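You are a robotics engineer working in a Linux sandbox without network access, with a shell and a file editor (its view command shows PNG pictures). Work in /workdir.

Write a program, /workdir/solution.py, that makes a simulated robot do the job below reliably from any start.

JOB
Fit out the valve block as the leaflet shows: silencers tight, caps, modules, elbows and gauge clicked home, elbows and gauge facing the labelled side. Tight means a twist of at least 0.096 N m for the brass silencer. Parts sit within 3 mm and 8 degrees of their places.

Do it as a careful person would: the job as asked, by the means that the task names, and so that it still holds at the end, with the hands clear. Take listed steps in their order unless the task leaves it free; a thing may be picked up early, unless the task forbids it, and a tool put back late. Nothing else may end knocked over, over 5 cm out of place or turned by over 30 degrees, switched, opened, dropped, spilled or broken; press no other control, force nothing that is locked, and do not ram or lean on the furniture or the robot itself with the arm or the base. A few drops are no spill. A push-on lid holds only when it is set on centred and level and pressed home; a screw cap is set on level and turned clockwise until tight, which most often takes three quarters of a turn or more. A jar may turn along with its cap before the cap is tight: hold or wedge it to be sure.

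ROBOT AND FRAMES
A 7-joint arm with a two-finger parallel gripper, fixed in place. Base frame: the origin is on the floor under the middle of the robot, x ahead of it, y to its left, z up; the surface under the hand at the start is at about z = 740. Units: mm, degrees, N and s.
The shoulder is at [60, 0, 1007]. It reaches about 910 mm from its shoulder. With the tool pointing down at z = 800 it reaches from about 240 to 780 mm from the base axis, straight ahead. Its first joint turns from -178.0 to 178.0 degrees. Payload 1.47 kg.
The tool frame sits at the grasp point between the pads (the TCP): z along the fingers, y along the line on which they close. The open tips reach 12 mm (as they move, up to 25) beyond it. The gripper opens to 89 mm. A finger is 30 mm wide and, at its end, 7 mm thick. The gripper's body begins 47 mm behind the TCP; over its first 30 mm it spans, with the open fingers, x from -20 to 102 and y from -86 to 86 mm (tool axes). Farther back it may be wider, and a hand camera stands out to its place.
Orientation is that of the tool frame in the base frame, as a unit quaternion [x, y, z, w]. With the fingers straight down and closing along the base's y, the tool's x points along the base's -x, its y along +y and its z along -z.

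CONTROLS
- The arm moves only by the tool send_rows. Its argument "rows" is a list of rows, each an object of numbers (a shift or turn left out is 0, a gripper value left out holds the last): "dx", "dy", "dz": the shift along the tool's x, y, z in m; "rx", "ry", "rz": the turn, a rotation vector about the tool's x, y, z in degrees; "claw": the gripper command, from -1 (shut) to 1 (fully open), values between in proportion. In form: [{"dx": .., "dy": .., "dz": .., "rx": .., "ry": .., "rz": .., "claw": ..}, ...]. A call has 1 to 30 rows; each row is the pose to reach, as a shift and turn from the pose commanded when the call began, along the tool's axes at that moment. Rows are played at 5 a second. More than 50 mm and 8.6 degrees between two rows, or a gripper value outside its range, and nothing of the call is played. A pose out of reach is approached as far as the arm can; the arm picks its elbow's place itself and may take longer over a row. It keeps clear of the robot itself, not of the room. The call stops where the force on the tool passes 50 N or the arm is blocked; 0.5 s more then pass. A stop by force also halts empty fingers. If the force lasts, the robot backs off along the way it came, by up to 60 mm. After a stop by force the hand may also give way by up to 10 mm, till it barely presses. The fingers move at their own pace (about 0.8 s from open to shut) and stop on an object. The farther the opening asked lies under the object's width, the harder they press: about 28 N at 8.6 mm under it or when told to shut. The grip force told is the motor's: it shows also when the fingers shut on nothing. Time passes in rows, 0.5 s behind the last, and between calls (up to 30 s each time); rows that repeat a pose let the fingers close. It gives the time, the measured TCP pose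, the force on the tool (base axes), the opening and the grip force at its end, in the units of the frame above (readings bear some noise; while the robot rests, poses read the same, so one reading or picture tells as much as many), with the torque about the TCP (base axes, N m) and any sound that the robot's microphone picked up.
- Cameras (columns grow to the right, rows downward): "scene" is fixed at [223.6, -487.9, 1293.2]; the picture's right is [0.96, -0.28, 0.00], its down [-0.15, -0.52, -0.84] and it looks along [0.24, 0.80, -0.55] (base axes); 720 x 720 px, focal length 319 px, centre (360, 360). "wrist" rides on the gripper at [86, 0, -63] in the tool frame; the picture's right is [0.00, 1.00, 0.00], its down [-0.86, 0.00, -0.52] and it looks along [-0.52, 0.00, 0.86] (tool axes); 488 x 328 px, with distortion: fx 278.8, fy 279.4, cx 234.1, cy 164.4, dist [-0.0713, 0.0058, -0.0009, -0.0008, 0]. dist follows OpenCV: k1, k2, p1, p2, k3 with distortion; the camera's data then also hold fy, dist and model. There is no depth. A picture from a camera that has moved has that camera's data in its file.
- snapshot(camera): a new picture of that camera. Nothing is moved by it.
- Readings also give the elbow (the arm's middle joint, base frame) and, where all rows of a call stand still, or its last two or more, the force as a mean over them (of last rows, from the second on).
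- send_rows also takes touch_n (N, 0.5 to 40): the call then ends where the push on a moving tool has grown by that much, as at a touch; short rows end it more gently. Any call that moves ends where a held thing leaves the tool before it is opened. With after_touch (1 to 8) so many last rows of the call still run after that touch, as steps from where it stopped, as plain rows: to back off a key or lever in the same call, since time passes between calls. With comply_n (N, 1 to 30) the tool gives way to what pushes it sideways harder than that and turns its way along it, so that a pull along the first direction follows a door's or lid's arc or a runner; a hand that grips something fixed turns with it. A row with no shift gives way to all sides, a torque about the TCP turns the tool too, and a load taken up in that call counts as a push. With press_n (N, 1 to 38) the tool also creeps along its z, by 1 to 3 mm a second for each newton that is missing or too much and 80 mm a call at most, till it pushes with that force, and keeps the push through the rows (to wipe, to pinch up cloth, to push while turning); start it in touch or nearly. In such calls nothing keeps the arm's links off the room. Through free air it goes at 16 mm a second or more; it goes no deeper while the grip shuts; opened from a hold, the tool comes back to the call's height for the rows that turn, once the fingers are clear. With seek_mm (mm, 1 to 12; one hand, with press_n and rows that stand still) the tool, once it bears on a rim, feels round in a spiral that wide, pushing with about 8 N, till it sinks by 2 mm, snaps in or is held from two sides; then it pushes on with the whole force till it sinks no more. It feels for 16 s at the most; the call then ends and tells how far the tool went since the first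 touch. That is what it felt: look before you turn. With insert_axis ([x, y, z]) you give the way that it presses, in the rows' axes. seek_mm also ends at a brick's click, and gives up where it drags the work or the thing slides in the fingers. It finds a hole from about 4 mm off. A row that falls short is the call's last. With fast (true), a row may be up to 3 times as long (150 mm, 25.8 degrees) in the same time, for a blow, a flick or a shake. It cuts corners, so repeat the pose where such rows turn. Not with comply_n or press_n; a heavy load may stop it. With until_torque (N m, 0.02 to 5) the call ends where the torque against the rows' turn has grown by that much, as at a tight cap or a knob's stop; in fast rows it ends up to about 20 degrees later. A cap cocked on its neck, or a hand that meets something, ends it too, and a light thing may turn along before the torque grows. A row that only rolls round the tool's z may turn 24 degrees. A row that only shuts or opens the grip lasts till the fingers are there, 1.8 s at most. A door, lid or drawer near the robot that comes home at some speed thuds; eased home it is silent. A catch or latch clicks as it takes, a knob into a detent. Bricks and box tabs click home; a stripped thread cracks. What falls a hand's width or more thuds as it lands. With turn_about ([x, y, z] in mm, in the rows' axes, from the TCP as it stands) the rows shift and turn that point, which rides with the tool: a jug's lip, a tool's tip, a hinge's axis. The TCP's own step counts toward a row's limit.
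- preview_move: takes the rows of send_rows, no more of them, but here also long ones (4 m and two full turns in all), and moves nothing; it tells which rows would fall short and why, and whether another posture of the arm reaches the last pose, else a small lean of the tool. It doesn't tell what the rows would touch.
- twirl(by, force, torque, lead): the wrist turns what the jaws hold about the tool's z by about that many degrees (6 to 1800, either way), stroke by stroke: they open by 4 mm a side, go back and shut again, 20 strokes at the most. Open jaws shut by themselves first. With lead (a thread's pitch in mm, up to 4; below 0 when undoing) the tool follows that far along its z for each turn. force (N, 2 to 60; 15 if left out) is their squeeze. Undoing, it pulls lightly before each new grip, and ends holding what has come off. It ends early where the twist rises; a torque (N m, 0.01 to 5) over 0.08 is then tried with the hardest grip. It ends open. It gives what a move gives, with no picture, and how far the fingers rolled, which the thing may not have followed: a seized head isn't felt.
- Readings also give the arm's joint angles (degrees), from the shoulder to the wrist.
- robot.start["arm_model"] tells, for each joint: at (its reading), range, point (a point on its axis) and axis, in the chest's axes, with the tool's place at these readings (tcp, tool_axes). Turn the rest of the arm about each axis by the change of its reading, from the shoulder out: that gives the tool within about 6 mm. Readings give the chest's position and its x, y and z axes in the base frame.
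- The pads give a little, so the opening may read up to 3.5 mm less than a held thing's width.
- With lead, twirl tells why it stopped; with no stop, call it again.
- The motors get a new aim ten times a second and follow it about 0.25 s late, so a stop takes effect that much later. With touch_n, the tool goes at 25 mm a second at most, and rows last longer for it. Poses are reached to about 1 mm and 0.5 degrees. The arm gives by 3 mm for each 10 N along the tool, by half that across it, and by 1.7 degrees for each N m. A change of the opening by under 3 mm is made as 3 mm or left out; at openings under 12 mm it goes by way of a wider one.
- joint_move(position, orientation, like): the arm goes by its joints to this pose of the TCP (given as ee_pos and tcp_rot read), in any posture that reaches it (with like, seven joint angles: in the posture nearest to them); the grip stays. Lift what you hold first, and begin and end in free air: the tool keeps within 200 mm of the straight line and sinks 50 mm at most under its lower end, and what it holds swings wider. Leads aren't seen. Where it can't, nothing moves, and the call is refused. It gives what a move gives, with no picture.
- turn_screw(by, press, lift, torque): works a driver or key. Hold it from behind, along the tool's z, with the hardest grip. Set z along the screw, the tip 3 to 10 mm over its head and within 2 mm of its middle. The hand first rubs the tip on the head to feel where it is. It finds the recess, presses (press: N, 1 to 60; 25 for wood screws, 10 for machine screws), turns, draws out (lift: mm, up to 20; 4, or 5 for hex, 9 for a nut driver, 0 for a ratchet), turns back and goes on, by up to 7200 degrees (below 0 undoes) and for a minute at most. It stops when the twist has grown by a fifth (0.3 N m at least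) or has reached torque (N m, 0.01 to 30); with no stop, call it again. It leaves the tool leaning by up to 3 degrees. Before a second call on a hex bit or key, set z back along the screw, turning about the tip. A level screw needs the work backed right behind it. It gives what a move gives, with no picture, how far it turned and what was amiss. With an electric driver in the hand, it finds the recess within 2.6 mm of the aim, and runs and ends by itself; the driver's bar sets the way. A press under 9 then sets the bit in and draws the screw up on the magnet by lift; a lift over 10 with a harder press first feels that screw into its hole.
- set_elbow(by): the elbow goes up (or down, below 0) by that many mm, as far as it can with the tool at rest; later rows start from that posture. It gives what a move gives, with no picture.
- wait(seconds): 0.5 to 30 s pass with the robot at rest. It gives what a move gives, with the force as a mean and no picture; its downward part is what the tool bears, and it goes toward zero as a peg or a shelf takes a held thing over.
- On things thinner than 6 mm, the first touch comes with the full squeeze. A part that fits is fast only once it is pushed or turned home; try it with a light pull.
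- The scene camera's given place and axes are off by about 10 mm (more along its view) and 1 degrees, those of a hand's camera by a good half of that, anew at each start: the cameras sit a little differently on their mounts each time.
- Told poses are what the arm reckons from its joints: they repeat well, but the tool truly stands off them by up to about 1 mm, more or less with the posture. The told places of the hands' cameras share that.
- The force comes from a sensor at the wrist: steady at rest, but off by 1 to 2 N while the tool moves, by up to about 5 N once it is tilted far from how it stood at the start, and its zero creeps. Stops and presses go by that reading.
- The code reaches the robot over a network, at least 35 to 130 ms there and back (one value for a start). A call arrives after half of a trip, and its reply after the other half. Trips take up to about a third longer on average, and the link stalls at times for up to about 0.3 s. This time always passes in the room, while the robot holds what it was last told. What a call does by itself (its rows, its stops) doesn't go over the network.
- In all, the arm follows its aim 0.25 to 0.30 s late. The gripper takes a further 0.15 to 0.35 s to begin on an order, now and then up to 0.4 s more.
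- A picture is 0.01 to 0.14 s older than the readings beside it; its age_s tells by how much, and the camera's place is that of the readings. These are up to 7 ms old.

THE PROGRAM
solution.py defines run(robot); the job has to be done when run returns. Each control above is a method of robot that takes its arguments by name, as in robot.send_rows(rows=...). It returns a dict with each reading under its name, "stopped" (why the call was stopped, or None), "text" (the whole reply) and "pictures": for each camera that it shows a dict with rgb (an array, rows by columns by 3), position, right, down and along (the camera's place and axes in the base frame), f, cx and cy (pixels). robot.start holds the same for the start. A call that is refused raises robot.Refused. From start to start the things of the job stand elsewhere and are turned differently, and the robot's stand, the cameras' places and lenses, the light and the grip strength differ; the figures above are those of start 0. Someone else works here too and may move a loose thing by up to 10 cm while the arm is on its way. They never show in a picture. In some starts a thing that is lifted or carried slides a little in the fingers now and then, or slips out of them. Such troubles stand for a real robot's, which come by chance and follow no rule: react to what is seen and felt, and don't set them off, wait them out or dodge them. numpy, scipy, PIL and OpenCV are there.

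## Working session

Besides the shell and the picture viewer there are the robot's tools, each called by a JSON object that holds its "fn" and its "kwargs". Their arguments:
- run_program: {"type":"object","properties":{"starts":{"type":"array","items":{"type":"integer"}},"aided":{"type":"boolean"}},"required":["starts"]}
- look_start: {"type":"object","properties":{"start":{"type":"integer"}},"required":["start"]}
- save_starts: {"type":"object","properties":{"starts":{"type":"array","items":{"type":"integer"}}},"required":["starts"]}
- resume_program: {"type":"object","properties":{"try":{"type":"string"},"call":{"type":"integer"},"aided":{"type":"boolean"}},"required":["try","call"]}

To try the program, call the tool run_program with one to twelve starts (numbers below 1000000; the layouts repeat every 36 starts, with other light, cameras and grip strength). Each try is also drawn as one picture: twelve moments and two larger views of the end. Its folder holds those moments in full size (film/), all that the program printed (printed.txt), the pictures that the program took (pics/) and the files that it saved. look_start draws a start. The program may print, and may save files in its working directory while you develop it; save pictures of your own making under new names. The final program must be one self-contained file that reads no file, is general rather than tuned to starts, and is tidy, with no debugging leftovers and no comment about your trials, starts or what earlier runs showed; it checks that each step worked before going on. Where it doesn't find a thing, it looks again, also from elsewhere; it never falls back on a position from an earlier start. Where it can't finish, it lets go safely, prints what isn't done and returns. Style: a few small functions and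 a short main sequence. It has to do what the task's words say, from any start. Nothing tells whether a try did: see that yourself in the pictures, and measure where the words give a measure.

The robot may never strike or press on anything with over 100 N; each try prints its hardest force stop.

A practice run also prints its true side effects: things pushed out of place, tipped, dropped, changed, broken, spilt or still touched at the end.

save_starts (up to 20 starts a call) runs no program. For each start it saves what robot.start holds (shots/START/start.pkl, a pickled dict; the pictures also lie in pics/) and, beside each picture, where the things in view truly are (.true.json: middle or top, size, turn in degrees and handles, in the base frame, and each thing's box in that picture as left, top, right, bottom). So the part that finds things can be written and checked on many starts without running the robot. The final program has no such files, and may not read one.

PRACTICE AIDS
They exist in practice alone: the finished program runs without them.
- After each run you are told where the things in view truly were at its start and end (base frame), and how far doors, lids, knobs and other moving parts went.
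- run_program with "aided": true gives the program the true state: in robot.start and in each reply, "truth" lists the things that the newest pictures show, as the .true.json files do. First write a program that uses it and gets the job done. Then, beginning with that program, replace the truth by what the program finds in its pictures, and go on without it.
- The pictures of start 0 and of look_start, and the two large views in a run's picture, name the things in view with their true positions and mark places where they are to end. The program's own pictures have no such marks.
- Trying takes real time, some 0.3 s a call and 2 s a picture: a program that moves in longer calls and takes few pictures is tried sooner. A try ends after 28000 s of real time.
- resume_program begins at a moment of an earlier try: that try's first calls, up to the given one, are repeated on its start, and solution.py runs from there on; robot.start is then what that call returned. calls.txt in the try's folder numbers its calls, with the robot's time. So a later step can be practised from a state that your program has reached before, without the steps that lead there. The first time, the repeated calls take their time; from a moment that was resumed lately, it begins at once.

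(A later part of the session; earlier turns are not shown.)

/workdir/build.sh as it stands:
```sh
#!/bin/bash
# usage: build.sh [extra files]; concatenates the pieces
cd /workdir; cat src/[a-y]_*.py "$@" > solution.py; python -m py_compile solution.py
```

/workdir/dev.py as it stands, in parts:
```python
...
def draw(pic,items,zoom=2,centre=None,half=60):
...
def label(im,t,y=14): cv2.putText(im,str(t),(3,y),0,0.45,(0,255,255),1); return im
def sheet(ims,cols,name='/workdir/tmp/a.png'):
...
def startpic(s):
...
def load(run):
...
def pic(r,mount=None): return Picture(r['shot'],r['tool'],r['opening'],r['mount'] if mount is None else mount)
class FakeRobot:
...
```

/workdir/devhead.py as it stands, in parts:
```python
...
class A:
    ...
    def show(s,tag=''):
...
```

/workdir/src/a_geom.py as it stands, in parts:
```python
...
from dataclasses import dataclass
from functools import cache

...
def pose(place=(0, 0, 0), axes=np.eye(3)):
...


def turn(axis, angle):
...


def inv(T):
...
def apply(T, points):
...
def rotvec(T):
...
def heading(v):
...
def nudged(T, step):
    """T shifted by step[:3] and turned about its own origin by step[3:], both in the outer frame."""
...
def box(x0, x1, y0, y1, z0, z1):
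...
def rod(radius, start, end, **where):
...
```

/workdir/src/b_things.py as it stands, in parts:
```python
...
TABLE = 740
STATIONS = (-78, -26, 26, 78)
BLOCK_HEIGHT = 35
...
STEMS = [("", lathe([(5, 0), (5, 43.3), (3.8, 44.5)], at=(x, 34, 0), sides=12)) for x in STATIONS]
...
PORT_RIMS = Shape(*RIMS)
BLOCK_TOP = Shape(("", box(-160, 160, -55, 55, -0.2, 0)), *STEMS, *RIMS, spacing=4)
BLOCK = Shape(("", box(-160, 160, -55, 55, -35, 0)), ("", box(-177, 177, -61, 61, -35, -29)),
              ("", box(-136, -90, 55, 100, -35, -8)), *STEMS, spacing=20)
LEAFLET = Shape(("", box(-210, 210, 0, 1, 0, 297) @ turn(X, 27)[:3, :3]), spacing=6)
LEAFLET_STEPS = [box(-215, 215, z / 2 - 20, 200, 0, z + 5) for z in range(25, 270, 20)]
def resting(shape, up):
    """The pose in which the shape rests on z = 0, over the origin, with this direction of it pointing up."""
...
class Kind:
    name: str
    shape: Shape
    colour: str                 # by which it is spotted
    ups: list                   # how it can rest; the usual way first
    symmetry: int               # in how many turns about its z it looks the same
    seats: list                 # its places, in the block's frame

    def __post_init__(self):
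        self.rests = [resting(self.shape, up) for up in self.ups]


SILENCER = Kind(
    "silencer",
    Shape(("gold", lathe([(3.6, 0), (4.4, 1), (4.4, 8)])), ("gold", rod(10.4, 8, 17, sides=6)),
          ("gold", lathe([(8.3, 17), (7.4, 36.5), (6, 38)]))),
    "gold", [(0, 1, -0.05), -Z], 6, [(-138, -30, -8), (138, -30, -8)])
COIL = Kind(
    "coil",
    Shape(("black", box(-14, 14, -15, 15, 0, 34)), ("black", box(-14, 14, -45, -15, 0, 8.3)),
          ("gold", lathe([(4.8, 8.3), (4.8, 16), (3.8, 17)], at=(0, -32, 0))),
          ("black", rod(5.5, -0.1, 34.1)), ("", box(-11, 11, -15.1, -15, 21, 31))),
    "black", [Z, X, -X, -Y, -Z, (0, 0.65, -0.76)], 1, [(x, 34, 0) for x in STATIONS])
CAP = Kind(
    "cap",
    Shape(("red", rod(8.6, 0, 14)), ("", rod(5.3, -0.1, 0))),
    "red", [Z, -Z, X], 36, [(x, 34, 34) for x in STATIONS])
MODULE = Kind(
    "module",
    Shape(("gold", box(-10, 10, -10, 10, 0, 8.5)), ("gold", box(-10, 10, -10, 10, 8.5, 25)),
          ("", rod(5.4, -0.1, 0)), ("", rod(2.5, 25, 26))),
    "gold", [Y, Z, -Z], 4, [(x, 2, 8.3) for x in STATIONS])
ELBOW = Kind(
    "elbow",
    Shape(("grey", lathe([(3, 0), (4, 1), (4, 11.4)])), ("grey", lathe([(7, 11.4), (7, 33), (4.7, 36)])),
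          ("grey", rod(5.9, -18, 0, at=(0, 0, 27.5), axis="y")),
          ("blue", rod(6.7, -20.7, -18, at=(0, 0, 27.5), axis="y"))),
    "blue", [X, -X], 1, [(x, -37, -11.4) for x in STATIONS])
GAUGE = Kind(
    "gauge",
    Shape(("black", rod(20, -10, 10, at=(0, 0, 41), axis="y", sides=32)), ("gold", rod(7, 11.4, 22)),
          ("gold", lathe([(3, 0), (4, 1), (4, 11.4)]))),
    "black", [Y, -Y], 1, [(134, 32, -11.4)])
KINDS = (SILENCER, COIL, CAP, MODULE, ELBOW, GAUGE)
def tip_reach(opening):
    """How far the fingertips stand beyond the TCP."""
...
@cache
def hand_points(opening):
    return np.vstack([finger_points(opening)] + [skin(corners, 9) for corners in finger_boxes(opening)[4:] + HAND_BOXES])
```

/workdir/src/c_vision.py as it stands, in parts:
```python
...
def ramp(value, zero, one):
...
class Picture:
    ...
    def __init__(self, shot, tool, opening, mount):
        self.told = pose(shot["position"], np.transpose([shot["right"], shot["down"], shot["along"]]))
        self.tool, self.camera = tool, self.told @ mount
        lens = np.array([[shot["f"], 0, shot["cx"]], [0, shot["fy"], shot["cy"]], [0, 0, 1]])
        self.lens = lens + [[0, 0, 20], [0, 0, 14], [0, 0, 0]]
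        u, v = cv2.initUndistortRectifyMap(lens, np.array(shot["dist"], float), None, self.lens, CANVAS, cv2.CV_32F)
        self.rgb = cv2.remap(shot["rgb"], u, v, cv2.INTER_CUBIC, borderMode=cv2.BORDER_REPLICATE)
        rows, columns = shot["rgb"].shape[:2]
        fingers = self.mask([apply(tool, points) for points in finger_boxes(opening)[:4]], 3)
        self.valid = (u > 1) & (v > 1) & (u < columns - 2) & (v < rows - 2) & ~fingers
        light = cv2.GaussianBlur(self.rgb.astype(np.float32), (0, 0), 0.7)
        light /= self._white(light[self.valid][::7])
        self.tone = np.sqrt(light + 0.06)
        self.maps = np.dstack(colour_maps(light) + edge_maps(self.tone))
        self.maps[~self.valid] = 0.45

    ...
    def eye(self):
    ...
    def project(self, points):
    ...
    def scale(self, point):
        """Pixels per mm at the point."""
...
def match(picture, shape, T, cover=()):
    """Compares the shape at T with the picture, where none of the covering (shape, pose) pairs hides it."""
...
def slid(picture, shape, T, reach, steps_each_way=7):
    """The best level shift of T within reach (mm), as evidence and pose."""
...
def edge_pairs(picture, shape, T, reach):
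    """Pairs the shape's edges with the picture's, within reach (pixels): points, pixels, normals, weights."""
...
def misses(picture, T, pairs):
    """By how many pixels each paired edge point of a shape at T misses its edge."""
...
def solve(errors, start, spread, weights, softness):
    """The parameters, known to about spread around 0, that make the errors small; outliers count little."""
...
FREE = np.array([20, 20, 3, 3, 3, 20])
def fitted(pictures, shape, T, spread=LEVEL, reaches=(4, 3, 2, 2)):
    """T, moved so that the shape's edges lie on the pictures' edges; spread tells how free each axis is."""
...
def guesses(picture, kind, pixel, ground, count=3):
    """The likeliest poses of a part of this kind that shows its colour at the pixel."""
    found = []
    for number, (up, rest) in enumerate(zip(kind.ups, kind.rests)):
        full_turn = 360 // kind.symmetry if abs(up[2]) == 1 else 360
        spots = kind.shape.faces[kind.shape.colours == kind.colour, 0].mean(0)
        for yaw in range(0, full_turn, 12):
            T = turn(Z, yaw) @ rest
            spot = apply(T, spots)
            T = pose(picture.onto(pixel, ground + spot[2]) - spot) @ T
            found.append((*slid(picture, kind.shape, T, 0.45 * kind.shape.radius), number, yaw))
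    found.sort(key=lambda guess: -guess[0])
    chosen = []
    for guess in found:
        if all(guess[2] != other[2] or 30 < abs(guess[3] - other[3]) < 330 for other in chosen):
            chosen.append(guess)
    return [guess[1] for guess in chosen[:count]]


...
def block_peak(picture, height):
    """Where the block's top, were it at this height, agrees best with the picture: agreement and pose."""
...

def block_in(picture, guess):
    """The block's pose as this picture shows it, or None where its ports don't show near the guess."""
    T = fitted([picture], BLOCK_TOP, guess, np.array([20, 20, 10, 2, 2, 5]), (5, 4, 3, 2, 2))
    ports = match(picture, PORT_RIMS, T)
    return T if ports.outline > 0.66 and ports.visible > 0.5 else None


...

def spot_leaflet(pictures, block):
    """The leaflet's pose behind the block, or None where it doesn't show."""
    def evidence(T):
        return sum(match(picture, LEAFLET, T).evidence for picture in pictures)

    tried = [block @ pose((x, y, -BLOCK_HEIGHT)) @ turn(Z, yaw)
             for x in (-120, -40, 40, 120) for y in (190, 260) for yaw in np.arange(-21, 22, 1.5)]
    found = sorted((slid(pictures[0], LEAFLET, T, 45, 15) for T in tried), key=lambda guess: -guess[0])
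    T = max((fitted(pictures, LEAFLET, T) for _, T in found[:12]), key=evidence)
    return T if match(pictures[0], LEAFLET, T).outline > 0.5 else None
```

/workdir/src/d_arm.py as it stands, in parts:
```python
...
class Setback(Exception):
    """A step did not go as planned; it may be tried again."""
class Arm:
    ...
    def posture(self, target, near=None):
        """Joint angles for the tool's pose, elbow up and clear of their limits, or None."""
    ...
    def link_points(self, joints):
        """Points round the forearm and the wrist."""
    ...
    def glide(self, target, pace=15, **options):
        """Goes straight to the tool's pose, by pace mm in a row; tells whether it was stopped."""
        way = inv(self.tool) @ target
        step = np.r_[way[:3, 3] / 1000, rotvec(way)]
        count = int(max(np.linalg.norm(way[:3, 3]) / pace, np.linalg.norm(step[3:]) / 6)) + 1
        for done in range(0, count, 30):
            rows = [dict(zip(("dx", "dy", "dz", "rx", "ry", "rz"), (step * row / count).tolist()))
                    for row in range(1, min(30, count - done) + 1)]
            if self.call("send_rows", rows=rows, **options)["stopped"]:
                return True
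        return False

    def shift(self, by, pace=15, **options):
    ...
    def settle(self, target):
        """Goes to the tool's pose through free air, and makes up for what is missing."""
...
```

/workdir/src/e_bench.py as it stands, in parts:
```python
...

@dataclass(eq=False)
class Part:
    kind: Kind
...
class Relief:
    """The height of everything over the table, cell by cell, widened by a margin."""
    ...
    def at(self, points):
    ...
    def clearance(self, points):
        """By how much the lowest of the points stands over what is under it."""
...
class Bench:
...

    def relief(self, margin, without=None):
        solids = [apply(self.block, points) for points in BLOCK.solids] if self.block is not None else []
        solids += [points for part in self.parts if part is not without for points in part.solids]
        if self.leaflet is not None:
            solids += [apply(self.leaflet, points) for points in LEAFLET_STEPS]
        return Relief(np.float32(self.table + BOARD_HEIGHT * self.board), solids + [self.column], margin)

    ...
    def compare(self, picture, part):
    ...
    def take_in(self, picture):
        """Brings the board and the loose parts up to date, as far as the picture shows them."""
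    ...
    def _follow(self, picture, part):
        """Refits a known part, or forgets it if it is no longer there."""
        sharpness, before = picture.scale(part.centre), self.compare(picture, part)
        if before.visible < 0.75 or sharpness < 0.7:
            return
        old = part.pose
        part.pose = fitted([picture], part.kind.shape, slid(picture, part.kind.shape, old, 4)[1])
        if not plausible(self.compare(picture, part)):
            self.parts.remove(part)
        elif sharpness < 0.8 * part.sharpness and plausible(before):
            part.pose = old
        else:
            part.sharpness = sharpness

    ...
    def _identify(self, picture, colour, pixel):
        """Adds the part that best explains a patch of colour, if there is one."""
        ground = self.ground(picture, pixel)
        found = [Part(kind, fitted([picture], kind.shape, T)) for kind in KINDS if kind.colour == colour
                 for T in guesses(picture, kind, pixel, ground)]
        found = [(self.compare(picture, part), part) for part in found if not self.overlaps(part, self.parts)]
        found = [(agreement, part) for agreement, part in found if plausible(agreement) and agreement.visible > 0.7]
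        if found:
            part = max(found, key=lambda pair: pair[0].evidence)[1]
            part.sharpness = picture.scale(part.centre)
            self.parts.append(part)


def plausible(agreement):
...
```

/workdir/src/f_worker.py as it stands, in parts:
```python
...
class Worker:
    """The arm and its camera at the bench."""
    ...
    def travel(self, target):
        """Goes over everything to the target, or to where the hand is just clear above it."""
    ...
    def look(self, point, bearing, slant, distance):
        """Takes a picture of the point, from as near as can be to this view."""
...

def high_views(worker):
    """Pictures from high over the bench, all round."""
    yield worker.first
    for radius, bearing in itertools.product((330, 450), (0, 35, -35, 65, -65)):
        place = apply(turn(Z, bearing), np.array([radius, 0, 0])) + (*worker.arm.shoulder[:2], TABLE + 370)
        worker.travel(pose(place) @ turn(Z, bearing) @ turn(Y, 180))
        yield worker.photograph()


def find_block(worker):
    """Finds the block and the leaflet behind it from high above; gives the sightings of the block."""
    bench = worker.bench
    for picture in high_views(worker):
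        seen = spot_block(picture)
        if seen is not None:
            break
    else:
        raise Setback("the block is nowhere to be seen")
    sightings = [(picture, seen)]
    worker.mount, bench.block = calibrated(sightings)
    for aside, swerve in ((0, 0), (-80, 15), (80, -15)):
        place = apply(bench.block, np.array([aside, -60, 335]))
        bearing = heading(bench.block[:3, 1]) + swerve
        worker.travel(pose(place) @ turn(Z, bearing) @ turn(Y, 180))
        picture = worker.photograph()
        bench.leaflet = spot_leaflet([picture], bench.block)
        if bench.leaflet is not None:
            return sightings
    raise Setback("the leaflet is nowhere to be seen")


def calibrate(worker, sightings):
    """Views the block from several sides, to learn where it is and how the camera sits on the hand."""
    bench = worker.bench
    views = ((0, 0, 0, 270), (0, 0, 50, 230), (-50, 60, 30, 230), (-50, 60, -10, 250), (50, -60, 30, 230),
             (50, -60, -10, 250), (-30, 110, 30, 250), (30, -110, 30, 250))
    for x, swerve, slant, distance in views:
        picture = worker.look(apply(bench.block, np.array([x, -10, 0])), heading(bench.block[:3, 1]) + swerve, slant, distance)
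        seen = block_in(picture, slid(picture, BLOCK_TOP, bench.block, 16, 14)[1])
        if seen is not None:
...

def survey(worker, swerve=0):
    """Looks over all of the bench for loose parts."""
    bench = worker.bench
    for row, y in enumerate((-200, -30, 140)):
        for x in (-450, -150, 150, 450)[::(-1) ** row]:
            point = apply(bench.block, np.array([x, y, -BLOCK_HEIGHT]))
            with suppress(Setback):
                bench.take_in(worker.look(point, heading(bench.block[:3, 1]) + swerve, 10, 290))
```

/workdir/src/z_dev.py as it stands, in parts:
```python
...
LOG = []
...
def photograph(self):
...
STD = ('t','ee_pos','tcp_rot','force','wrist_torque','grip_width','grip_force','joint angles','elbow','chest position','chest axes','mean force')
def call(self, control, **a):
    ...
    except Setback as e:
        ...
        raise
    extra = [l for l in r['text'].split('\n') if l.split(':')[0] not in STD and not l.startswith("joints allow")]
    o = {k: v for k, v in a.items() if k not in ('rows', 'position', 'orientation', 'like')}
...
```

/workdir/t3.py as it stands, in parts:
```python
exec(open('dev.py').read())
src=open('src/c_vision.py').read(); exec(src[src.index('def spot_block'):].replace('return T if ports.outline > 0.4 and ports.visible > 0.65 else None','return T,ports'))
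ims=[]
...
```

```bash
cd /workdir && python - <<'E'
def sub(f,a,b,n=1):
    s=open(f).read(); assert a in s,(f,a); open(f,'w').write(s.replace(a,b) if n==0 else s.replace(a,b,n))
V='src/c_vision.py'
sub(V,'''        self.valid = (u > 1) & (v > 1) & (u < columns - 2) & (v < rows - 2) & ~fingers
''','''        self.valid = (u > 1) & (v > 1) & (u < columns - 2) & (v < rows - 2) & ~fingers
        self.valid[[0, -1]] = self.valid[:, [0, -1]] = False
''')
s=open(V).read(); i=s.index('def block_in'); j=s.index('def spot_leaflet')
s=s[:i]+'''def sighting(picture, guess):
    """The picture, the block's pose in it and its paired edges; None where its ports don't show near the guess."""
    T = fitted([picture], BLOCK_TOP, guess, np.array([20, 20, 10, 2, 2, 5]), (5, 4, 3, 2, 2))
    ports = match(picture, PORT_RIMS, T)
    return (picture, T, edge_pairs(picture, BLOCK_TOP, T, 2)) if ports.outline > 0.66 and ports.visible > 0.4 else None


def spot_block(picture):
    """Searches the whole picture for the block."""
    peaks = [block_peak(picture, TABLE + BLOCK_HEIGHT + error) for error in (-20, -10, 0, 10, 20)]
    return sighting(picture, max(peaks, key=lambda peak: peak[0])[1])


def calibrated(sightings):
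    """The camera's mount and the block's pose that explain all sightings."""
    pictures, poses, pairs = zip(*sightings)
    level = pose((*poses[0][:2, 3], TABLE + BLOCK_HEIGHT)) @ turn(Z, heading(poses[0][:3, 0]))

    def errors(x):
        for picture in pictures:
            picture.camera = picture.told @ nudged(np.eye(4), x[:6])
        return np.concatenate([misses(p, nudged(level, x[6:]), q) for p, q in zip(pictures, pairs)])

    x, spread = np.zeros(12), np.array([4, 4, 8, 0.4, 0.4, 0.4, 50, 50, 1, 0.01, 0.01, 5])
    for softness in (20, 3, 0.7):
        x = solve(errors, x, spread, np.concatenate([q[3] for q in pairs]), softness)
    return nudged(np.eye(4), x[:6]), nudged(level, x[6:])


'''+s[j:]
s=s[:s.index('def spot_leaflet')]+'''def spot_leaflet(picture, block):
    """The leaflet's pose behind the block, or None where it doesn't show."""
    tried = [block @ pose((x, y, -BLOCK_HEIGHT)) @ turn(Z, yaw)
             for x in (-120, -40, 40, 120) for y in (190, 260) for yaw in np.arange(-21, 22, 1.5)]
    found = sorted((slid(picture, LEAFLET, T, 45, 15) for T in tried), key=lambda guess: -guess[0])
    T = max((fitted([picture], LEAFLET, T) for _, T in found[:12]), key=lambda T: match(picture, LEAFLET, T).evidence)
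    return T if match(picture, LEAFLET, T).outline > 0.55 else None
'''
open(V,'w').write(s)
B='src/e_bench.py'
sub(B,'''        if self.leaflet is not None:
            solids += [apply(self.leaflet, points) for points in LEAFLET_STEPS]
''','''        if self.leaflet is None:        # it may stand anywhere
            return Relief(np.full(self.board.shape, TABLE + 270, np.float32), [self.column], margin)
        solids += [apply(self.leaflet, points) for points in LEAFLET_STEPS]
''')
sub(B,"for points in BLOCK.solids] if self.block is not None else []\n        solids += [points for part in self.parts if part is not without for points in part.solids]\n        if self.leaflet is None:        # it may stand anywhere\n            return Relief(np.full(self.board.shape, TABLE + 270, np.float32), [self.column], margin)\n",
 "for points in BLOCK.solids]\n        solids += [points for part in self.parts if part is not without for points in part.solids]\n")
sub(B,"    def relief(self, margin, without=None):\n","    def relief(self, margin, without=None):\n        if self.leaflet is None:        # it may stand anywhere\n            return Relief(np.full(self.board.shape, TABLE + 270, np.float32), [self.column], margin)\n")
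W='src/f_worker.py'
s=open(W).read(); i=s.index('def high_views'); j=s.index('def survey')
s=s[:i]+'''def high_views(worker):
    """Pictures from high over the bench, all round."""
    yield worker.first
    for radius, bearing in itertools.product((480, 620), (0, 35, -30, 60, -55)):
        point = apply(turn(Z, bearing), radius * X) + (*worker.arm.shoulder[:2], TABLE)
        with suppress(Setback):
            yield worker.look(point, bearing, 20, 450)


def find_block(worker):
    """Finds the block and the leaflet behind it from high above; gives the sighting of the block."""
    bench = worker.bench
    seen = next(filter(None, map(spot_block, high_views(worker))), None)
    if seen is None:
        raise Setback("the block is nowhere to be seen")
    worker.mount, bench.block = calibrated([seen])
    for aside, swerve in ((0, 0), (-100, 20), (100, -20)):
        picture = worker.look(apply(bench.block, np.array([aside, 130, 0])), heading(bench.block[:3, 1]) + swerve, 30, 480)
        bench.leaflet = spot_leaflet(picture, bench.block)
        if bench.leaflet is not None:
            return seen
    raise Setback("the leaflet is nowhere to be seen")


def calibrate(worker, first):
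    """Views the block from several sides, to learn where it is and how the camera sits on the hand."""
    bench, sightings = worker.bench, [first]
    views = ((0, 0, 0, 270), (0, 0, 50, 220), (-90, 20, 25, 190), (-60, 60, -10, 230), (-60, 110, 25, 230),
             (90, -20, 25, 190), (60, -60, -10, 230), (60, -110, 25, 230))
    for x, swerve, slant, distance in views:
        with suppress(Setback):
            picture = worker.look(apply(bench.block, np.array([x, -10, 0])), heading(bench.block[:3, 1]) + swerve, slant, distance)
            sightings += filter(None, [sighting(picture, slid(picture, BLOCK_TOP, bench.block, 16, 14)[1])])
            worker.mount, bench.block = calibrated(sightings)
    if len(sightings) < 5:
        raise Setback("the block's ports show too poorly")


'''+s[j:]
open(W,'w').write(s)

T='src/b_things.py'
sub(T,'''("", box(-136, -90, 55, 100, -35, -8)), *STEMS, spacing=20)''','''("", box(-136, -90, 55, 100, -35, -8)), ("", box(-96, 96, -6, 48, 0, 3)), *STEMS, spacing=20)''')
sub(T,'''@dataclass(eq=False)
class Kind:''','''class Pinch:
    """A way to take a part: the middle between the pads, their closing line and the patch that they may bear on."""

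    def __init__(self, middle, closing, width, along, length, breadth, sure=True):
        self.frame = pose(middle, np.transpose([np.cross(closing, along), closing, along]))
        self.patch = np.array(list(itertools.product(np.linspace(-0.5, 0.5, 3) * breadth, [0], np.linspace(-0.5, 0.5, 9) * length)))
        self.width, self.sure = width, sure       # sure: the part doesn't turn as the fingers close


def round_pinches(height, width, length):
    return [Pinch((0, 0, height), turn(Z, yaw)[:3, 0], width, Z, length, 0) for yaw in range(0, 180, 15)]


@dataclass(eq=False)
class Kind:''')
sub(T,'''    seats: list                 # its places, in the block's frame
''','''    seats: list                 # its places, in the block's frame
    pinches: list
''')
sub(T,'''[(-138, -30, -8), (138, -30, -8)])''','''[(-138, -30, -8), (138, -30, -8)],
    round_pinches(28, 16.4, 18))''')
sub(T,'''[(x, 34, 0) for x in STATIONS])''','''[(x, 34, 0) for x in STATIONS],
    [Pinch((0, -2, 21), X, 28, Z, 22, 22), Pinch((0, 0, 27), Y, 30, Z, 12, 22), Pinch((0, 0, 17), Z, 34, Y, 24, 22)])''')
sub(T,'''[(x, 34, 34) for x in STATIONS])''','''[(x, 34, 34) for x in STATIONS],
    round_pinches(8, 17.5, 10))''')
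sub(T,'''[(x, 2, 8.3) for x in STATIONS])''','''[(x, 2, 8.3) for x in STATIONS],
    [Pinch((0, 0, 15), X, 20, Z, 18, 16), Pinch((0, 0, 15), Y, 20, Z, 18, 16)])''')
sub(T,'''[(x, -37, -11.4) for x in STATIONS])''','''[(x, -37, -11.4) for x in STATIONS],
    [Pinch((0, -6.85, 27.5), Y, 27.7, Z, 12, 0), Pinch((0, 0, 24), X, 14, Z, 17, 0)])''')
sub(T,'''[(134, 32, -11.4)])''','''[(134, 32, -11.4)],
    [Pinch((0, 0, 41), X, 40, Y, 18, 0), Pinch((0, 0, 41), Y, 20, Z, 26, 26)])''')
E
cat > src/g_plan.py <<'E'


# ---------------------------------------------------------------- choosing a grasp

STEEPEST = 61                       # the tool's greatest lean
PAD_OFFSETS = np.array(list(itertools.product(np.arange(-21, 21.1, 1.5), [0], np.arange(-12, 26, 1.5))))


@dataclass
class Plan:
    cost: float
    pinch: Pinch
    grasp: np.ndarray               # the tool's pose in the part's frame
    opening: float                  # with which the hand comes down
    goal: np.ndarray                # the part's pose when it is let go


def lean(T):
    """By how many degrees a tool's z is off straight down."""
    return np.degrees(np.arccos(np.clip(-T[2, 2], -1, 1)))


def straddles(part):
    """Pinches that simply close on a resting part from any side."""
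    corners, up = part.kind.shape.corners, part.pose[2, :3]
    pinches = []
    for yaw in range(0, 180, 15):
        closing = turn(Z, yaw)[:3, 0] @ part.pose[:3, :3]
        across = corners @ closing
        ends = [corners[across < across.min() + 1.5].mean(0), corners[across > across.max() - 1.5].mean(0)]
        middle, apart = np.mean(ends, 0), abs((ends[1] - ends[0]) @ np.cross(closing, up))
        if apart < 22:
            pinches.append(Pinch(middle, closing, np.ptp(across), up, 8, apart + 4, sure=False))
    return pinches


class Approach:
    """A pinch with one direction of the tool, and all the ways in which the pads can lie on the part then."""

    def __init__(self, pinch, roll, flip):
        self.pinch, self.axes = pinch, pinch.frame @ turn(Y, roll) @ turn(Z, flip)

    @cached_property
    def origins(self):
        """The TCP in the approach's axes, for each offset of the patch from the pads' tips."""
        return PAD_OFFSETS - tip_reach(self.pinch.width) * Z

    @cached_property
    def costs(self):
        """The less of the patch lies between the pads, and the nearer to their rim, the higher."""
        x, _, z = (apply(inv(self.axes) @ self.pinch.frame, self.pinch.patch) - PAD_OFFSETS[:, None]).T
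        inside = ramp(np.minimum(15.5 - abs(x), np.minimum(-z, 40 + z)), 0, 3).mean(0)
        return np.where(inside > 0.2, 40 * (1 - inside), np.inf) + 0.1 * abs(PAD_OFFSETS[:, 0]) + 0.05 * PAD_OFFSETS[:, 2]

    def grasp(self, index):
        return self.axes @ pose(self.origins[index])

    def room(self, T, relief, opening):
        """For each offset, the clearance of the fingertips with the part at T."""
        tips = np.vstack([finger_tips(round(self.pinch.width)), finger_tips(round(opening))])
        return relief.clearance(apply(T @ self.axes, self.origins[:, None] + tips))


class Planner:
    """Finds the best grasp with which a part can be taken where it is and let go at one of some goals."""

    def __init__(self, worker, part):
        self.arm, self.part, self.chance = worker.arm, part, worker.chance
        self.relief, self.wide = worker.bench.relief(2, part), worker.bench.relief(15)

    def reachable(self, tool):
        """Whether the arm gets to the tool's pose from clear above it."""
        joints = self.arm.posture(tool)
        if joints is None or self.wide.clearance(self.arm.link_points(joints)) < 15:
            return False
        rise = 60 - min(self.wide.clearance(apply(tool, hand_points(50))), 0)
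        over = self.arm.posture(pose(rise * Z) @ tool)
        return over is not None and abs(over - joints).max() < 60

    def free(self, tool, width, opening):
        return all(self.relief.clearance(apply(tool, hand_points(round(w)))) > 1 for w in (width, opening))

    def on_part(self, grasp, width):
        """Whether the hand touches the part anywhere but with its pads."""
        shape, points = self.part.kind.shape, apply(grasp, hand_points(round(width + 2)))
        return (shape.distance(points[np.linalg.norm(points - shape.centre, axis=1) < shape.radius]) < 0).any()

    def complete(self, approach, goal, upright):
        """The best plan with this approach and goal, or None."""
        T, width = self.part.pose, approach.pinch.width
        costs = approach.costs + shortage(approach.room(goal, self.relief, width + 8))
        options = [(costs + shortage(approach.room(T, self.relief, width + 2 * gap)) + extra, width + 2 * gap)
                   for gap, extra in ((7, 0), (4, 3), (2.5, 10))]
        ranked = sorted((costs[i], i, opening) for costs, opening in options for i in np.argsort(costs)[:4])
        for cost, index, opening in ranked:
            grasp = approach.grasp(index)
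            if (cost < np.inf and self.free(T @ grasp, width, opening) and self.free(goal @ grasp, width, width + 8)
                    and not self.on_part(grasp, width)):
                return Plan(cost, approach.pinch, grasp, opening, goal) if self.reachable(goal @ grasp) else None
        return None

    def best(self, goals, pinches, upright=False, whim=0):
        """Goals are pairs of cost and pose; upright asks for a tool that points down at the goal."""
        T, pairs = self.part.pose, []
        for pinch in pinches:
            if abs((T @ pinch.frame)[2, 1]) > 0.4:
                continue
            for approach in (Approach(pinch, roll, flip) for roll in range(0, 360, 5) for flip in (0, 180)):
                first, last = lean(T @ approach.axes), lean(goals[0][1] @ approach.axes)
                if first < STEEPEST and last < (21 if upright else STEEPEST):
                    cost = first / 10 + (2 * last if upright else last / 10) + 15 * (not pinch.sure) + whim * self.chance.random()
                    pairs.append((cost, approach))
        best = None
        for cost, approach in sorted(pairs, key=lambda pair: pair[0]):
            least = cost + (approach.costs + shortage(approach.room(T, self.relief, approach.pinch.width + 5))).min()
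            if least >= (best.cost if best else np.inf) or not self.reachable(T @ approach.grasp(approach.costs.argmin())):
                continue
            for extra, goal in goals:
                if best and least + extra >= best.cost:
                    break
                plan = self.complete(approach, goal, upright) if self.arm.posture(goal @ approach.axes) is not None else None
                if plan and self.reachable(T @ plan.grasp):
                    plan.cost += cost + extra
                    best = plan if best is None or plan.cost < best.cost else best
                    if len(goals) > 30:
                        break
        return best


def shortage(room):
    """The cost of so little room under the fingertips."""
    return np.where(room > 1.3, 2 * np.maximum(3 - room, 0), np.inf)


def free_spots(worker, part, rest):
    """Goals on clear patches of the table in easy reach, for the part in this way of resting."""
    bench = worker.bench
    grid = itertools.product(range(-420, 421, 20), range(-200, 141, 20), [-BLOCK_HEIGHT])
    spots = apply(bench.block, np.array(list(grid), float))
    radius = np.linalg.norm((spots - worker.arm.shoulder)[:, :2], axis=1)
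    costs = np.linalg.norm(spots - part.centre, axis=1) / 60 + np.maximum(abs(radius - 460) - 120, 0) / 8
    for margin, price in ((int(part.kind.shape.radius) + 15, np.inf), (55, 4), (75, 2)):
        costs += np.where(bench.relief(margin, part).at(spots) > bench.table + 1, price, 0)
    chosen = []
    for index in np.argsort(costs):
        if costs[index] < np.inf and len(chosen) < 5 and all(np.linalg.norm(spots[index] - spots[i]) > 70 for i in chosen):
            chosen.append(index)
    goals = [(costs[i], pose(spots[i]) @ turn(Z, yaw) @ rest) for i in chosen for yaw in range(0, 360, 30)]
    return sorted(goals, key=lambda goal: goal[0])
E
python - <<'E'
def sub(f,a,b,n=1):
    s=open(f).read(); assert a in s,(f,a); open(f,'w').write(s.replace(a,b,n))
sub('/workdir/src/a_geom.py','import cache','import cache, cached_property')
sub('/workdir/src/b_things.py','''@cache
def hand_points''','''@cache
def finger_tips(opening):
    """Points on the lower edges of the pads and of their backs."""
    tip, y = tip_reach(opening), opening / 2
    pads = [(x, y + out, tip) for x in np.linspace(-15.5, 15.5, 5) for out in (0, 7)]
    points = np.array(pads + [(x, y + 7, tip - 20) for x in (-15.5, 15.5)] + [(x, y + 13, tip - 11) for x in (-8, 0, 8)])
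    return np.vstack([points, points * (1, -1, 1)])


@cache
def hand_points''')
E
cat > t6.py <<'E'
exec(open('dev.py').read())
w=Worker(FakeRobot(2))
M,B,Lf=pickle.load(open('tmp/blocks.pkl','rb'))[2]
w.bench.block,w.bench.leaflet,w.mount=B,Lf,M
p=startpic(2); p.camera=p.told@M
w.bench.take_in(p)
for q in w.bench.parts:
    t=time.time(); P=Planner(w,q); k=q.kind; seat=B@pose(k.seats[0])
    if k in (COIL,CAP): pl=P.best([(0,seat@turn(Z,a)) for a in range(0,360,max(30,360//k.symmetry))],k.pinches,True)
    elif k is MODULE: pl=P.best(free_spots(w,q,k.rests[1]),k.pinches)
    else: pl=P.best([(0,seat@pose((0,0,5))@turn(Z,a)) for a in range(0,360,15)],k.pinches)
    if pl: print(k.name,q.centre,'cost %.1f'%pl.cost,'lean',lean(q.pose@pl.grasp).round(),lean(pl.goal@pl.grasp).round(),pl.opening,apply(inv(pl.grasp),pl.pinch.frame[:3,3]),pl.goal[:3,3],'%.1f s'%(time.time()-t))
    else: print(k.name,None,time.time()-t)
E
python t6.py
```

```text
coil [461.57  88.99 758.17] cost 0.5 lean 0.0 0.0 44 [ 0.    0.   16.26] [474.99 -73.77 776.07] 0.2 s
coil [576.99 -78.74 758.17] cost 0.5 lean 0.0 0.0 44 [ 0.    0.   16.26] [474.99 -73.77 776.07] 0.1 s
silencer [ 295.56 -389.44  749.96] cost 32.3 lean 33.0 60.0 30.4 [-7.5   0.   22.47] [410.57 -14.22 773.07] 1.2 s
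module None 0.2721860408782959
module [424.88 158.91 751.07] cost 35.5 lean 30.0 60.0 34 [-1.5  0.  25.5] [419.01 207.84 741.17] 2.9 s
cap [315.78 -32.96 748.12] cost 6.2 lean 0.0 0.0 31.5 [-0.   -0.   19.49] [474.99 -73.77 810.07] 0.5 s
cap None 0.0853264331817627
cap None 0.07808446884155273
elbow [ 300.01 -492.29  748.07] cost 30.7 lean 60.0 30.0 41.7 [-12.     0.    20.86] [404.   -74.27 769.67] 2.4 s
elbow [ 334.14 -220.58  748.07] cost 40.2 lean 40.0 50.0 41.7 [-9.    0.   25.36] [404.   -74.27 769.67] 1.3 s
```

```bash
cd /workdir && cat > src/h_handle.py <<'E'


# ---------------------------------------------------------------- taking and putting down

IN_GRIP = np.array([1.5, 0.3, 1.5, 0.3, 3, 0.3])        # how freely a held part moves, in the tool's axes


def rest_of(kind, T):
    """The number of the way of resting that is nearest to the pose, and how many degrees it is off."""
    angles = [min(lean(-turn(Z, 0) @ pose(axes=np.outer(Z, Z)) * float(T[2, :3] @ (turn(Z, a) @ inv(rest))[:3, 2]))
                  for a in range(0, 360, 360 // kind.symmetry)) for rest in kind.rests]
    return int(np.argmin(angles)), min(angles)


def levelled(kind, T, ground):
    """The pose, set flat on the ground if it all but rests there."""
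    ups = [turn(Z, a)[:3, :3] @ rest[2, :3] for rest in kind.rests for a in range(0, 360, 360 // kind.symmetry)]
    up = T[:3, :3] @ max(ups, key=lambda up: T[2, :3] @ up)
    flat = nudged(T @ pose(kind.shape.centre), np.r_[0, 0, 0, np.degrees(np.cross(up, Z))]) @ pose(-kind.shape.centre)
    drop = apply(flat, kind.shape.corners)[:, 2].min() - ground
    return pose(-drop * Z) @ flat if up[2] > np.cos(np.radians(5)) and abs(drop) < 2 else T


def inspect(worker, part):
    """Views the part closely from two sides, and settles how it lies."""
    bench, kind, pictures = worker.bench, part.kind, []
    for swerve in (-45, 45):
        pictures.append(worker.look(part.centre, worker.bearing(part.centre) + swerve, 35, 170))
        bench.take_in(pictures[-1])
        if part not in bench.parts:
            raise Setback(f"the {kind.name} is not where it was seen")
    clearest = max(pictures, key=lambda picture: bench.compare(picture, part).visible)
    spot = apply(part.pose, kind.shape.faces[kind.shape.colours == kind.colour, 0].mean(0))
    poses = [part.pose] + guesses(clearest, kind, clearest.project(spot), apply(part.pose, kind.shape.corners)[:, 2].min(), 5)
    rivals = [Part(kind, fitted(pictures, kind.shape, T, FREE, (6, 4, 3, 2, 2))) for T in poses]
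    cover = bench.cover(part)
    best = max(rivals, key=lambda rival: sum(match(p, kind.shape, rival.pose, cover).evidence for p in pictures))
    part.pose = levelled(kind, best.pose, bench.table)
    return pictures


def see_grip(worker):
    """The held part's pose in the tool's frame as a new picture shows it, and how well it agrees."""
    picture, shape = worker.photograph(), worker.held.kind.shape
    picture.camera = worker.told_camera @ worker.mount
    hold = fitted([picture], shape, worker.hold, IN_GRIP, (5, 4, 3, 2, 2))
    return hold, match(picture, shape, hold)


def take(worker, part, plan):
    """Takes the part with the planned grasp, after a last look from just above it."""
    arm, bench, shape = worker.arm, worker.bench, part.kind.shape
    arm.grip(plan.opening)
    worker.travel(part.pose @ plan.grasp)
    arm.settle(pose(30 * Z) @ part.pose @ plan.grasp)
    picture, before = worker.photograph(), part.centre
    part.pose = fitted([picture], shape, part.pose)
    if not plausible(bench.compare(picture, part)) or np.linalg.norm(part.centre - before) > 3:
        raise Setback(f"the {part.kind.name} has moved")
    arm.settle(pose(30 * Z) @ part.pose @ plan.grasp)
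    if arm.glide(part.pose @ plan.grasp, 3, touch_n=7):
        raise Setback("the fingers met something")
    arm.settle(part.pose @ plan.grasp)
    hold = inv(arm.tool) @ part.pose
    arm.grip(0)
    pinch = hold @ plan.pinch.frame
    sense = np.sign(pinch[1, 1])
    squared = nudged(pinch, np.r_[0, -pinch[1, 3], 0, np.degrees(np.cross(pinch[:3, 1], sense * Y))])
    worker.held, worker.hold = part, squared @ inv(plan.pinch.frame)


def let_go(worker, opening):
    worker.held.pose = worker.arm.tool @ worker.hold
    worker.arm.grip(opening)
    worker.held = worker.hold = None
    worker.arm.shift(35 * Z)
E
python - <<'E'
s=open('/workdir/src/h_handle.py').read(); i=s.index('def rest_of'); j=s.index('def levelled'); open('/workdir/src/h_handle.py','w').write(s[:i]+s[j:])
E
cat > tmp/main2.py <<'E'
def rep(w,tag):
    a=w.arm; b=inv(w.bench.block)@a.tool@(w.hold if w.hold is not None else np.eye(4))
    print('  ',tag,'t',a.reply['t'],'p',len(LOG),b[:3,3],rotvec(b).round(1),'F',a.force,'w',a.opening,a.reply['stopped'] or '',[l for l in a.reply['text'].split('\n') if l.split(':')[0] not in STD and not l.startswith('joints allow')])
def grip(w):
    h,m=see_grip(w); d=h@pose(w.held.kind.shape.centre); e=w.hold@pose(w.held.kind.shape.centre)
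    print('   grip',len(LOG)-1,(d-e)[:3,3],rotvec(d@inv(e)),'col %.2f out %.2f vis %.2f'%(m.colour,m.outline,m.visible),w.arm.opening)
def nearest(w,k):
    return min((p for p in w.bench.parts if p.kind is k and not p.seated),key=lambda p:abs(np.linalg.norm((p.centre-w.arm.shoulder)[:2])-430))
def fetch(w,part,goals,upright,look=True):
    if look: inspect(w,part)
    pl=Planner(w,part).best(goals(),part.kind.pinches,upright)
    print(part.kind.name,part.centre,part.pose[2,:3],'lean',lean(part.pose@pl.grasp).round(),lean(pl.goal@pl.grasp).round(),'cost %.1f'%pl.cost,pl.pinch.width)
    take(w,part,pl); rep(w,'taken'); grip(w); w.arm.shift(25*Z); grip(w)
    return pl
def over(w,pl,h):
    T=pose(h*Z)@pl.goal@inv(w.hold); w.travel(T); w.arm.settle(T); grip(w)
def press(w,f,**k):
    w.arm.call('send_rows',rows=[{}]*8,press_n=f,insert_axis=(-w.arm.tool[2,:3]).tolist(),**k); rep(w,'press %d %s'%(f,k))
def show(w,part):
    w.arm.grip(89)
    for s in (-40,40): w.look(part.centre,heading(w.bench.block[:3,1])+s,50,170)
def run(robot):
    w = Worker(robot); B=w.bench; a=w.arm
    calibrate(w, find_block(w)); print('cal', a.reply['t'], B.block[:3,3], heading(B.block[:3,0]), w.mount[:3,3], rotvec(w.mount), len(LOG))
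    survey(w); print('survey', a.reply['t'], [sum(p.kind is k for p in B.parts) for k in KINDS])
    def seat(k,i,up=0,step=None): return lambda:[(0,B.block@pose(k.seats[i])@pose(up*Z)@turn(Z,x)) for x in range(0,360,step or max(30,360//k.symmetry))]
    def coil():
        p=nearest(w,COIL); pl=fetch(w,p,seat(COIL,1),True); over(w,pl,50)
        a.shift(-53*Z,1.5,touch_n=4); rep(w,'down'); press(w,8); let_go(w,36); p.seated=True
    def cap():
        p=nearest(w,CAP); pl=fetch(w,p,seat(CAP,1),True); over(w,pl,15)
        a.shift(-18*Z,1,touch_n=4); rep(w,'down')
        for f in (6,12,18,26): press(w,f)
        let_go(w,26); p.seated=True
    def module():
        p=nearest(w,MODULE); pl=fetch(w,p,lambda:free_spots(w,p,MODULE.rests[1]),False); over(w,pl,6)
        a.shift(-10*Z,1,touch_n=3); rep(w,'down'); let_go(w,30)
        pl=fetch(w,p,seat(MODULE,1),True); over(w,pl,14)
        a.shift(-17*Z,1,touch_n=4); rep(w,'down')
        for f in (6,12,18,26): press(w,f)
        let_go(w,28); p.seated=True; show(w,p)
    def stand(k,i,up):
        p=nearest(w,k); pl=fetch(w,p,seat(k,i,up,15),False); over(w,pl,4-k.seats[i][2]-up)
        a.shift(-(5-k.seats[i][2]-up)*Z,1,touch_n=4); rep(w,'down'); let_go(w,pl.pinch.width+8); show(w,p)
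        p.pose=pose((*pl.goal[:2,3],p.pose[2,3]),pl.goal[:3,:3])
        return p
    def regrip(p,i):
        k=p.kind; pl=Planner(w,p).best(seat(k,i,1.5)(),k.pinches,True); print('   regrip',pl.pinch.width,lean(p.pose@pl.grasp))
        a.grip(pl.opening); T=p.pose@pl.grasp; w.travel(T); a.settle(pose(30*Z)@T); w.photograph(); a.glide(T,3,touch_n=6); rep(w,'at'); a.grip(0)
        w.held,w.hold=p,inv(pl.grasp); rep(w,'shut'); grip(w); return pl
    def pushed(k,i):
        p=stand(k,i,4); pl=regrip(p,i)
        a.glide(pose((*pl.goal[:2,3],p.pose[2,3]),pl.goal[:3,:3])@pl.grasp); rep(w,'turned')
        for f in (6,12,18,26,34): press(w,f)
        a.shift(0.5*Z,0.5); let_go(w,pl.pinch.width+8); p.seated=True; show(w,p)
    def silencer():
        p=stand(SILENCER,1,3); pl=regrip(p,1); press(w,6)
        for n in range(3):
            a.call('twirl',by=720,force=20,torque=0.15,lead=1.0); rep(w,'twirl')
        w.held=w.hold=None; a.shift(40*Z); p.seated=True; show(w,p)
    for step in (silencer,coil,cap,module,lambda:pushed(ELBOW,2),lambda:pushed(GAUGE,0)):
        try: step()
        except Exception as e:
            print('FAILED',traceback.format_exc()[-400:]); a.grip(min(a.opening+10,89)); w.held=w.hold=None; a.shift(40*Z)
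        a.grip(89)
E
./build.sh src/z_dev.py tmp/main2.py && cat > t7.py <<'E'
exec(open('dev.py').read())
L=load('011_start9'); w=Worker(FakeRobot(9)); b=w.bench; b.block,b.leaflet=L[-1]['block'],L[-1]['leaflet']
for r in L[9:]:
    p=pic(r); t=time.time(); b.take_in(p); print(len(b.parts),time.time()-t)
for q in b.parts: print(q.kind.name,q.centre,q.pose[2,:3],levelled(q.kind,q.pose,b.table)[:3,3]-q.pose[:3,3])
E
python t7.py
```

```text
6 2.079770088195801
11 2.3919284343719482
14 1.8274781703948975
17 2.75423526763916
17 0.15752816200256348
20 1.168459415435791
21 0.9468915462493896
22 1.4180657863616943
22 0.09581327438354492
23 0.8172235488891602
coil [-166.27  577.95  753.49] [-0.    0.65 -0.76] [0. 0. 0.]
coil [ 34.1  463.13 757.07] [0. 0. 1.] [-0. -0.  0.]
coil [149.69 488.87 757.07] [ 0. -0.  1.] [-0.  0.  0.]
module [217.31 388.4  749.97] [-0.  1.  0.] [-0.  0.  0.]
cap [257.14 365.4  747.02] [-0.  0.  1.] [-0. -0.  0.]
cap [297.32 414.19 748.57] [ 1. -0.  0.] [ 0.  0. -0.]
coil [149.33  69.35 753.97] [1. 0. 0.] [ 0. -0.  0.]
module [356.53 225.67 749.97] [ 0.  1. -0.] [0. 0. 0.]
cap [318.06 274.97 747.02] [-0.  0.  1.] [-0. -0.  0.]
cap [264.82 560.64 748.57] [ 1.  0. -0.] [-0.  0. -0.]
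elbow [466.93 114.95 746.97] [ 1.  0. -0.] [-0. -0. -0.]
coil [278.4    8.41 753.97] [-1. -0.  0.] [0. 0. 0.]
silencer [532.94 -41.28 748.87] [ 0.    1.   -0.05] [0. 0. 0.]
silencer [507.41  37.29 748.87] [ 0.    1.   -0.05] [-0. -0.  0.]
coil [ 423.57 -136.96  753.97] [-1.  0.  0.] [0. 0. 0.]
coil [ 821.28 -349.47  757.07] [ 0. -0.  1.] [-0. -0.  0.]
gauge [ 698.67 -149.91  749.97] [ 0.  1. -0.] [0. 0. 0.]
module [431.77 189.6  749.97] [ 0.  1. -0.] [-0.  0.  0.]
elbow [630.39 315.51 746.97] [ 1.  0. -0.] [0. 0. 0.]
module [457.9  515.97 749.97] [ 0.  1. -0.] [0. 0. 0.]
coil [181.75 595.25 757.07] [0. 0. 1.] [-0. -0.  0.]
coil [528.61 450.72 757.07] [ 0. -0.  1.] [-0. -0.  0.]
elbow [584.94 369.31 746.97] [ 1.  0. -0.] [ 0. -0. -0.]
```

```bash
cd /workdir && cat > t7.py <<'E'
exec(open('dev.py').read())
import sys
ims=[]
for run in sys.argv[1:]:
    L=load(run); w=Worker(FakeRobot(9)); b=w.bench; b.block,b.leaflet=L[-1]['block'],L[-1]['leaflet']
    for r in L:
        if 'survey' not in r['where']: continue
        p=pic(r); old=list(b.parts); b.take_in(p)
        for q in b.parts:
            if q not in old:
                m=b.compare(p,q); im=draw(p,[(q.kind.shape,q.pose)],1.6,q.centre,50)
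                label(im,'%s %s'%(q.kind.name,q.pose[2,:3].round().astype(int))); label(im,'c%.2f o%.2f v%.2f'%(m.colour,m.outline,m.visible),150); label(im,'e%d s%.2f'%(m.evidence,q.sharpness),135); ims.append(im)
sheet(ims,10)
E
python t7.py 011_start9 011_start2
```

```text
(no output)
```

View /workdir/tmp/a.png

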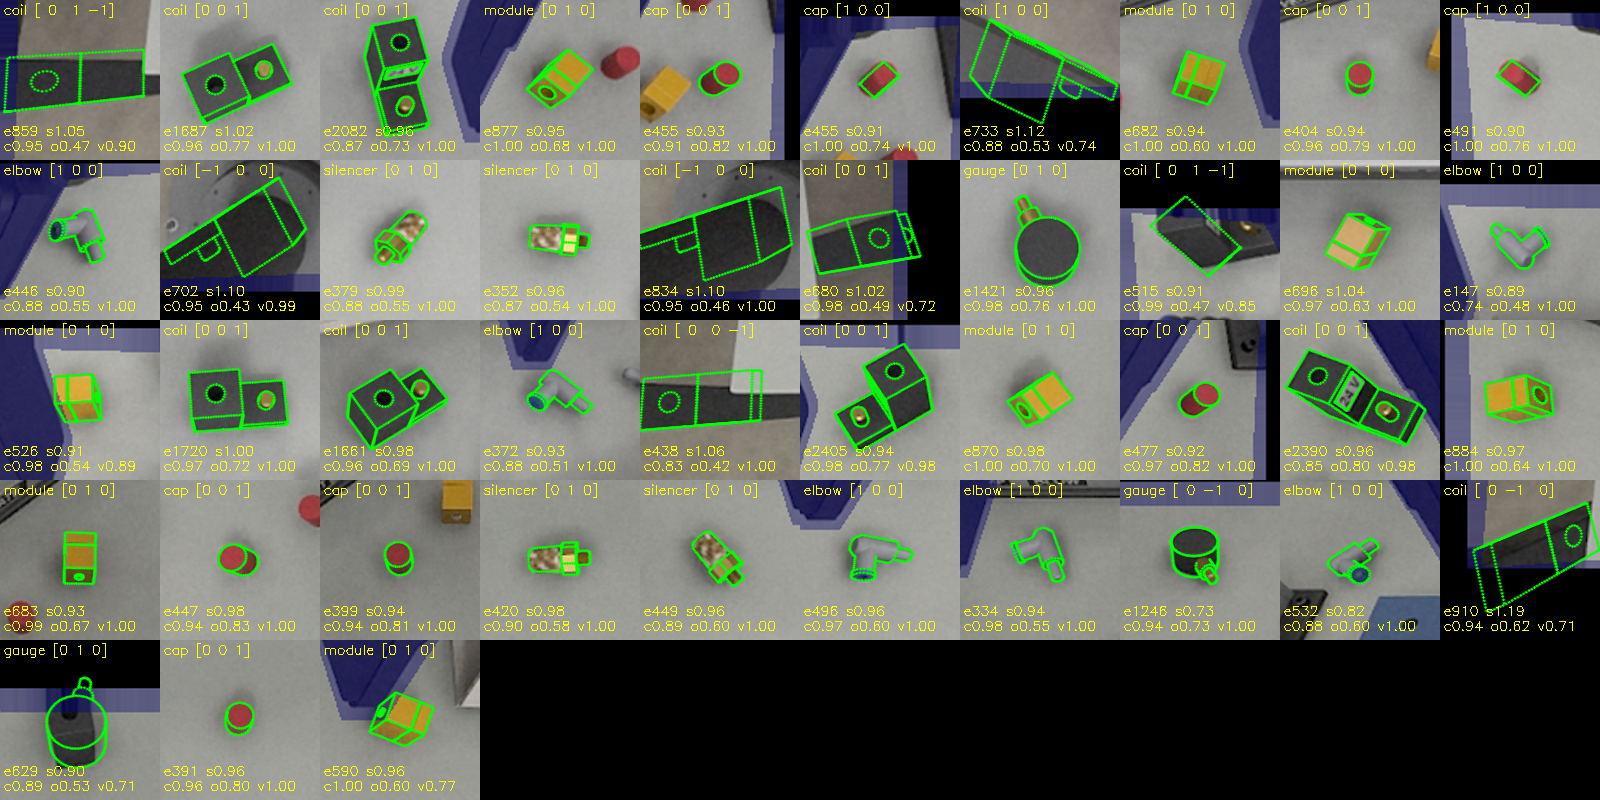

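```bash
cd /workdir && cat > sub.py <<'E'
def sub(f,a,b,n=1):
    import glob
    f=glob.glob('/workdir/src/'+f+'_*.py')[0] if len(f)==1 else f
    s=open(f).read(); assert a in s,(f,a); open(f,'w').write(s.replace(a,b) if n==0 else s.replace(a,b,n))
def cut(f,start,end,new):
    import glob
    f=glob.glob('/workdir/src/'+f+'_*.py')[0]
    s=open(f).read(); i=s.index(start); j=len(s) if end is None else s.index(end,i+1); open(f,'w').write(s[:i]+new+s[j:])
E
python - <<'E'
from sub import *
sub('b','rod(8.6, 0, 14)','rod(8.8, 0, 14)')
sub('b','''    pinches: list

    def __post_init__(self):
        self.rests = [resting(self.shape, up) for up in self.ups]
''','''    pinches: list
    outline: float              # the share of its edges that shows in a picture, at the least

    def __post_init__(self):
        self.rests = [resting(self.shape, up) for up in self.ups]
        self.mark = self.shape.faces[self.shape.colours == self.colour, 0].mean(0)

    def rest_at(self, T):
        """The number of the way of resting that is nearest to the pose, and the part's axis that points up in it."""
        ups = [(number, turn(Z, angle)[:3, :3] @ rest[2, :3]) for number, rest in enumerate(self.rests)
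               for angle in range(0, 360, 360 // self.symmetry)]
        return max(ups, key=lambda up: T[2, :3] @ up[1])

    def fits(self, agreement):
        return agreement.colour > 0.6 and agreement.outline > self.outline
''')
sub('b','round_pinches(28, 16.4, 18))','round_pinches(28, 16.4, 18), 0.4)')
sub('b','Z, 34, Y, 24, 22)])','Z, 34, Y, 24, 22)], 0.56)')
sub('b','round_pinches(8, 17.5, 10))','round_pinches(8, 17.5, 10), 0.52)')
sub('b','Y, 20, Z, 18, 16)])','Y, 20, Z, 18, 16)], 0.45)')
sub('b','X, 14, Z, 17, 0)])','X, 14, Z, 17, 0)], 0.38)')
sub('b','Y, 20, Z, 26, 26)])','Y, 20, Z, 26, 26)], 0.56)')
sub('c','''        spots = kind.shape.faces[kind.shape.colours == kind.colour, 0].mean(0)
''','')
sub('c','spot = apply(T, spots)','spot = apply(T, kind.mark)')
sub('c','''            found.append((*slid(picture, kind.shape, T, 0.45 * kind.shape.radius), number, yaw))
''','''            evidence, T = slid(picture, kind.shape, T, 0.45 * kind.shape.radius)
            found.append((evidence * (0.85 if number else 1), T, number, yaw))
''')
sub('e','''        if not plausible(self.compare(picture, part)):''','''        if not part.kind.fits(self.compare(picture, part)):''')
sub('e','and plausible(before):','and part.kind.fits(before):')
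cut('e','        found = [(agreement, part) for agreement, part in found if plausible',None,'''        found = [(agreement.evidence * (0.85 if part.kind.rest_at(part.pose)[0] else 1), agreement, part) for agreement, part in found]
        _, agreement, part = max(found, key=lambda entry: entry[0], default=(0, None, None))
        if part and part.kind.fits(agreement) and agreement.visible > 0.8:
            part.sharpness = picture.scale(part.centre)
            self.parts.append(part)
''')
sub('h','''    ups = [turn(Z, a)[:3, :3] @ rest[2, :3] for rest in kind.rests for a in range(0, 360, 360 // kind.symmetry)]
    up = T[:3, :3] @ max(ups, key=lambda up: T[2, :3] @ up)
''','''    up = T[:3, :3] @ kind.rest_at(T)[1]
''')
sub('h','''    spot = apply(part.pose, kind.shape.faces[kind.shape.colours == kind.colour, 0].mean(0))
''','''    spot = apply(part.pose, kind.mark)
''')
sub('h','not plausible(bench.compare(picture, part))','not part.kind.fits(bench.compare(picture, part))')
E
python t7.py 011_start9 011_start2 && ./build.sh src/z_dev.py tmp/main2.py
```

```text
(no output)
```

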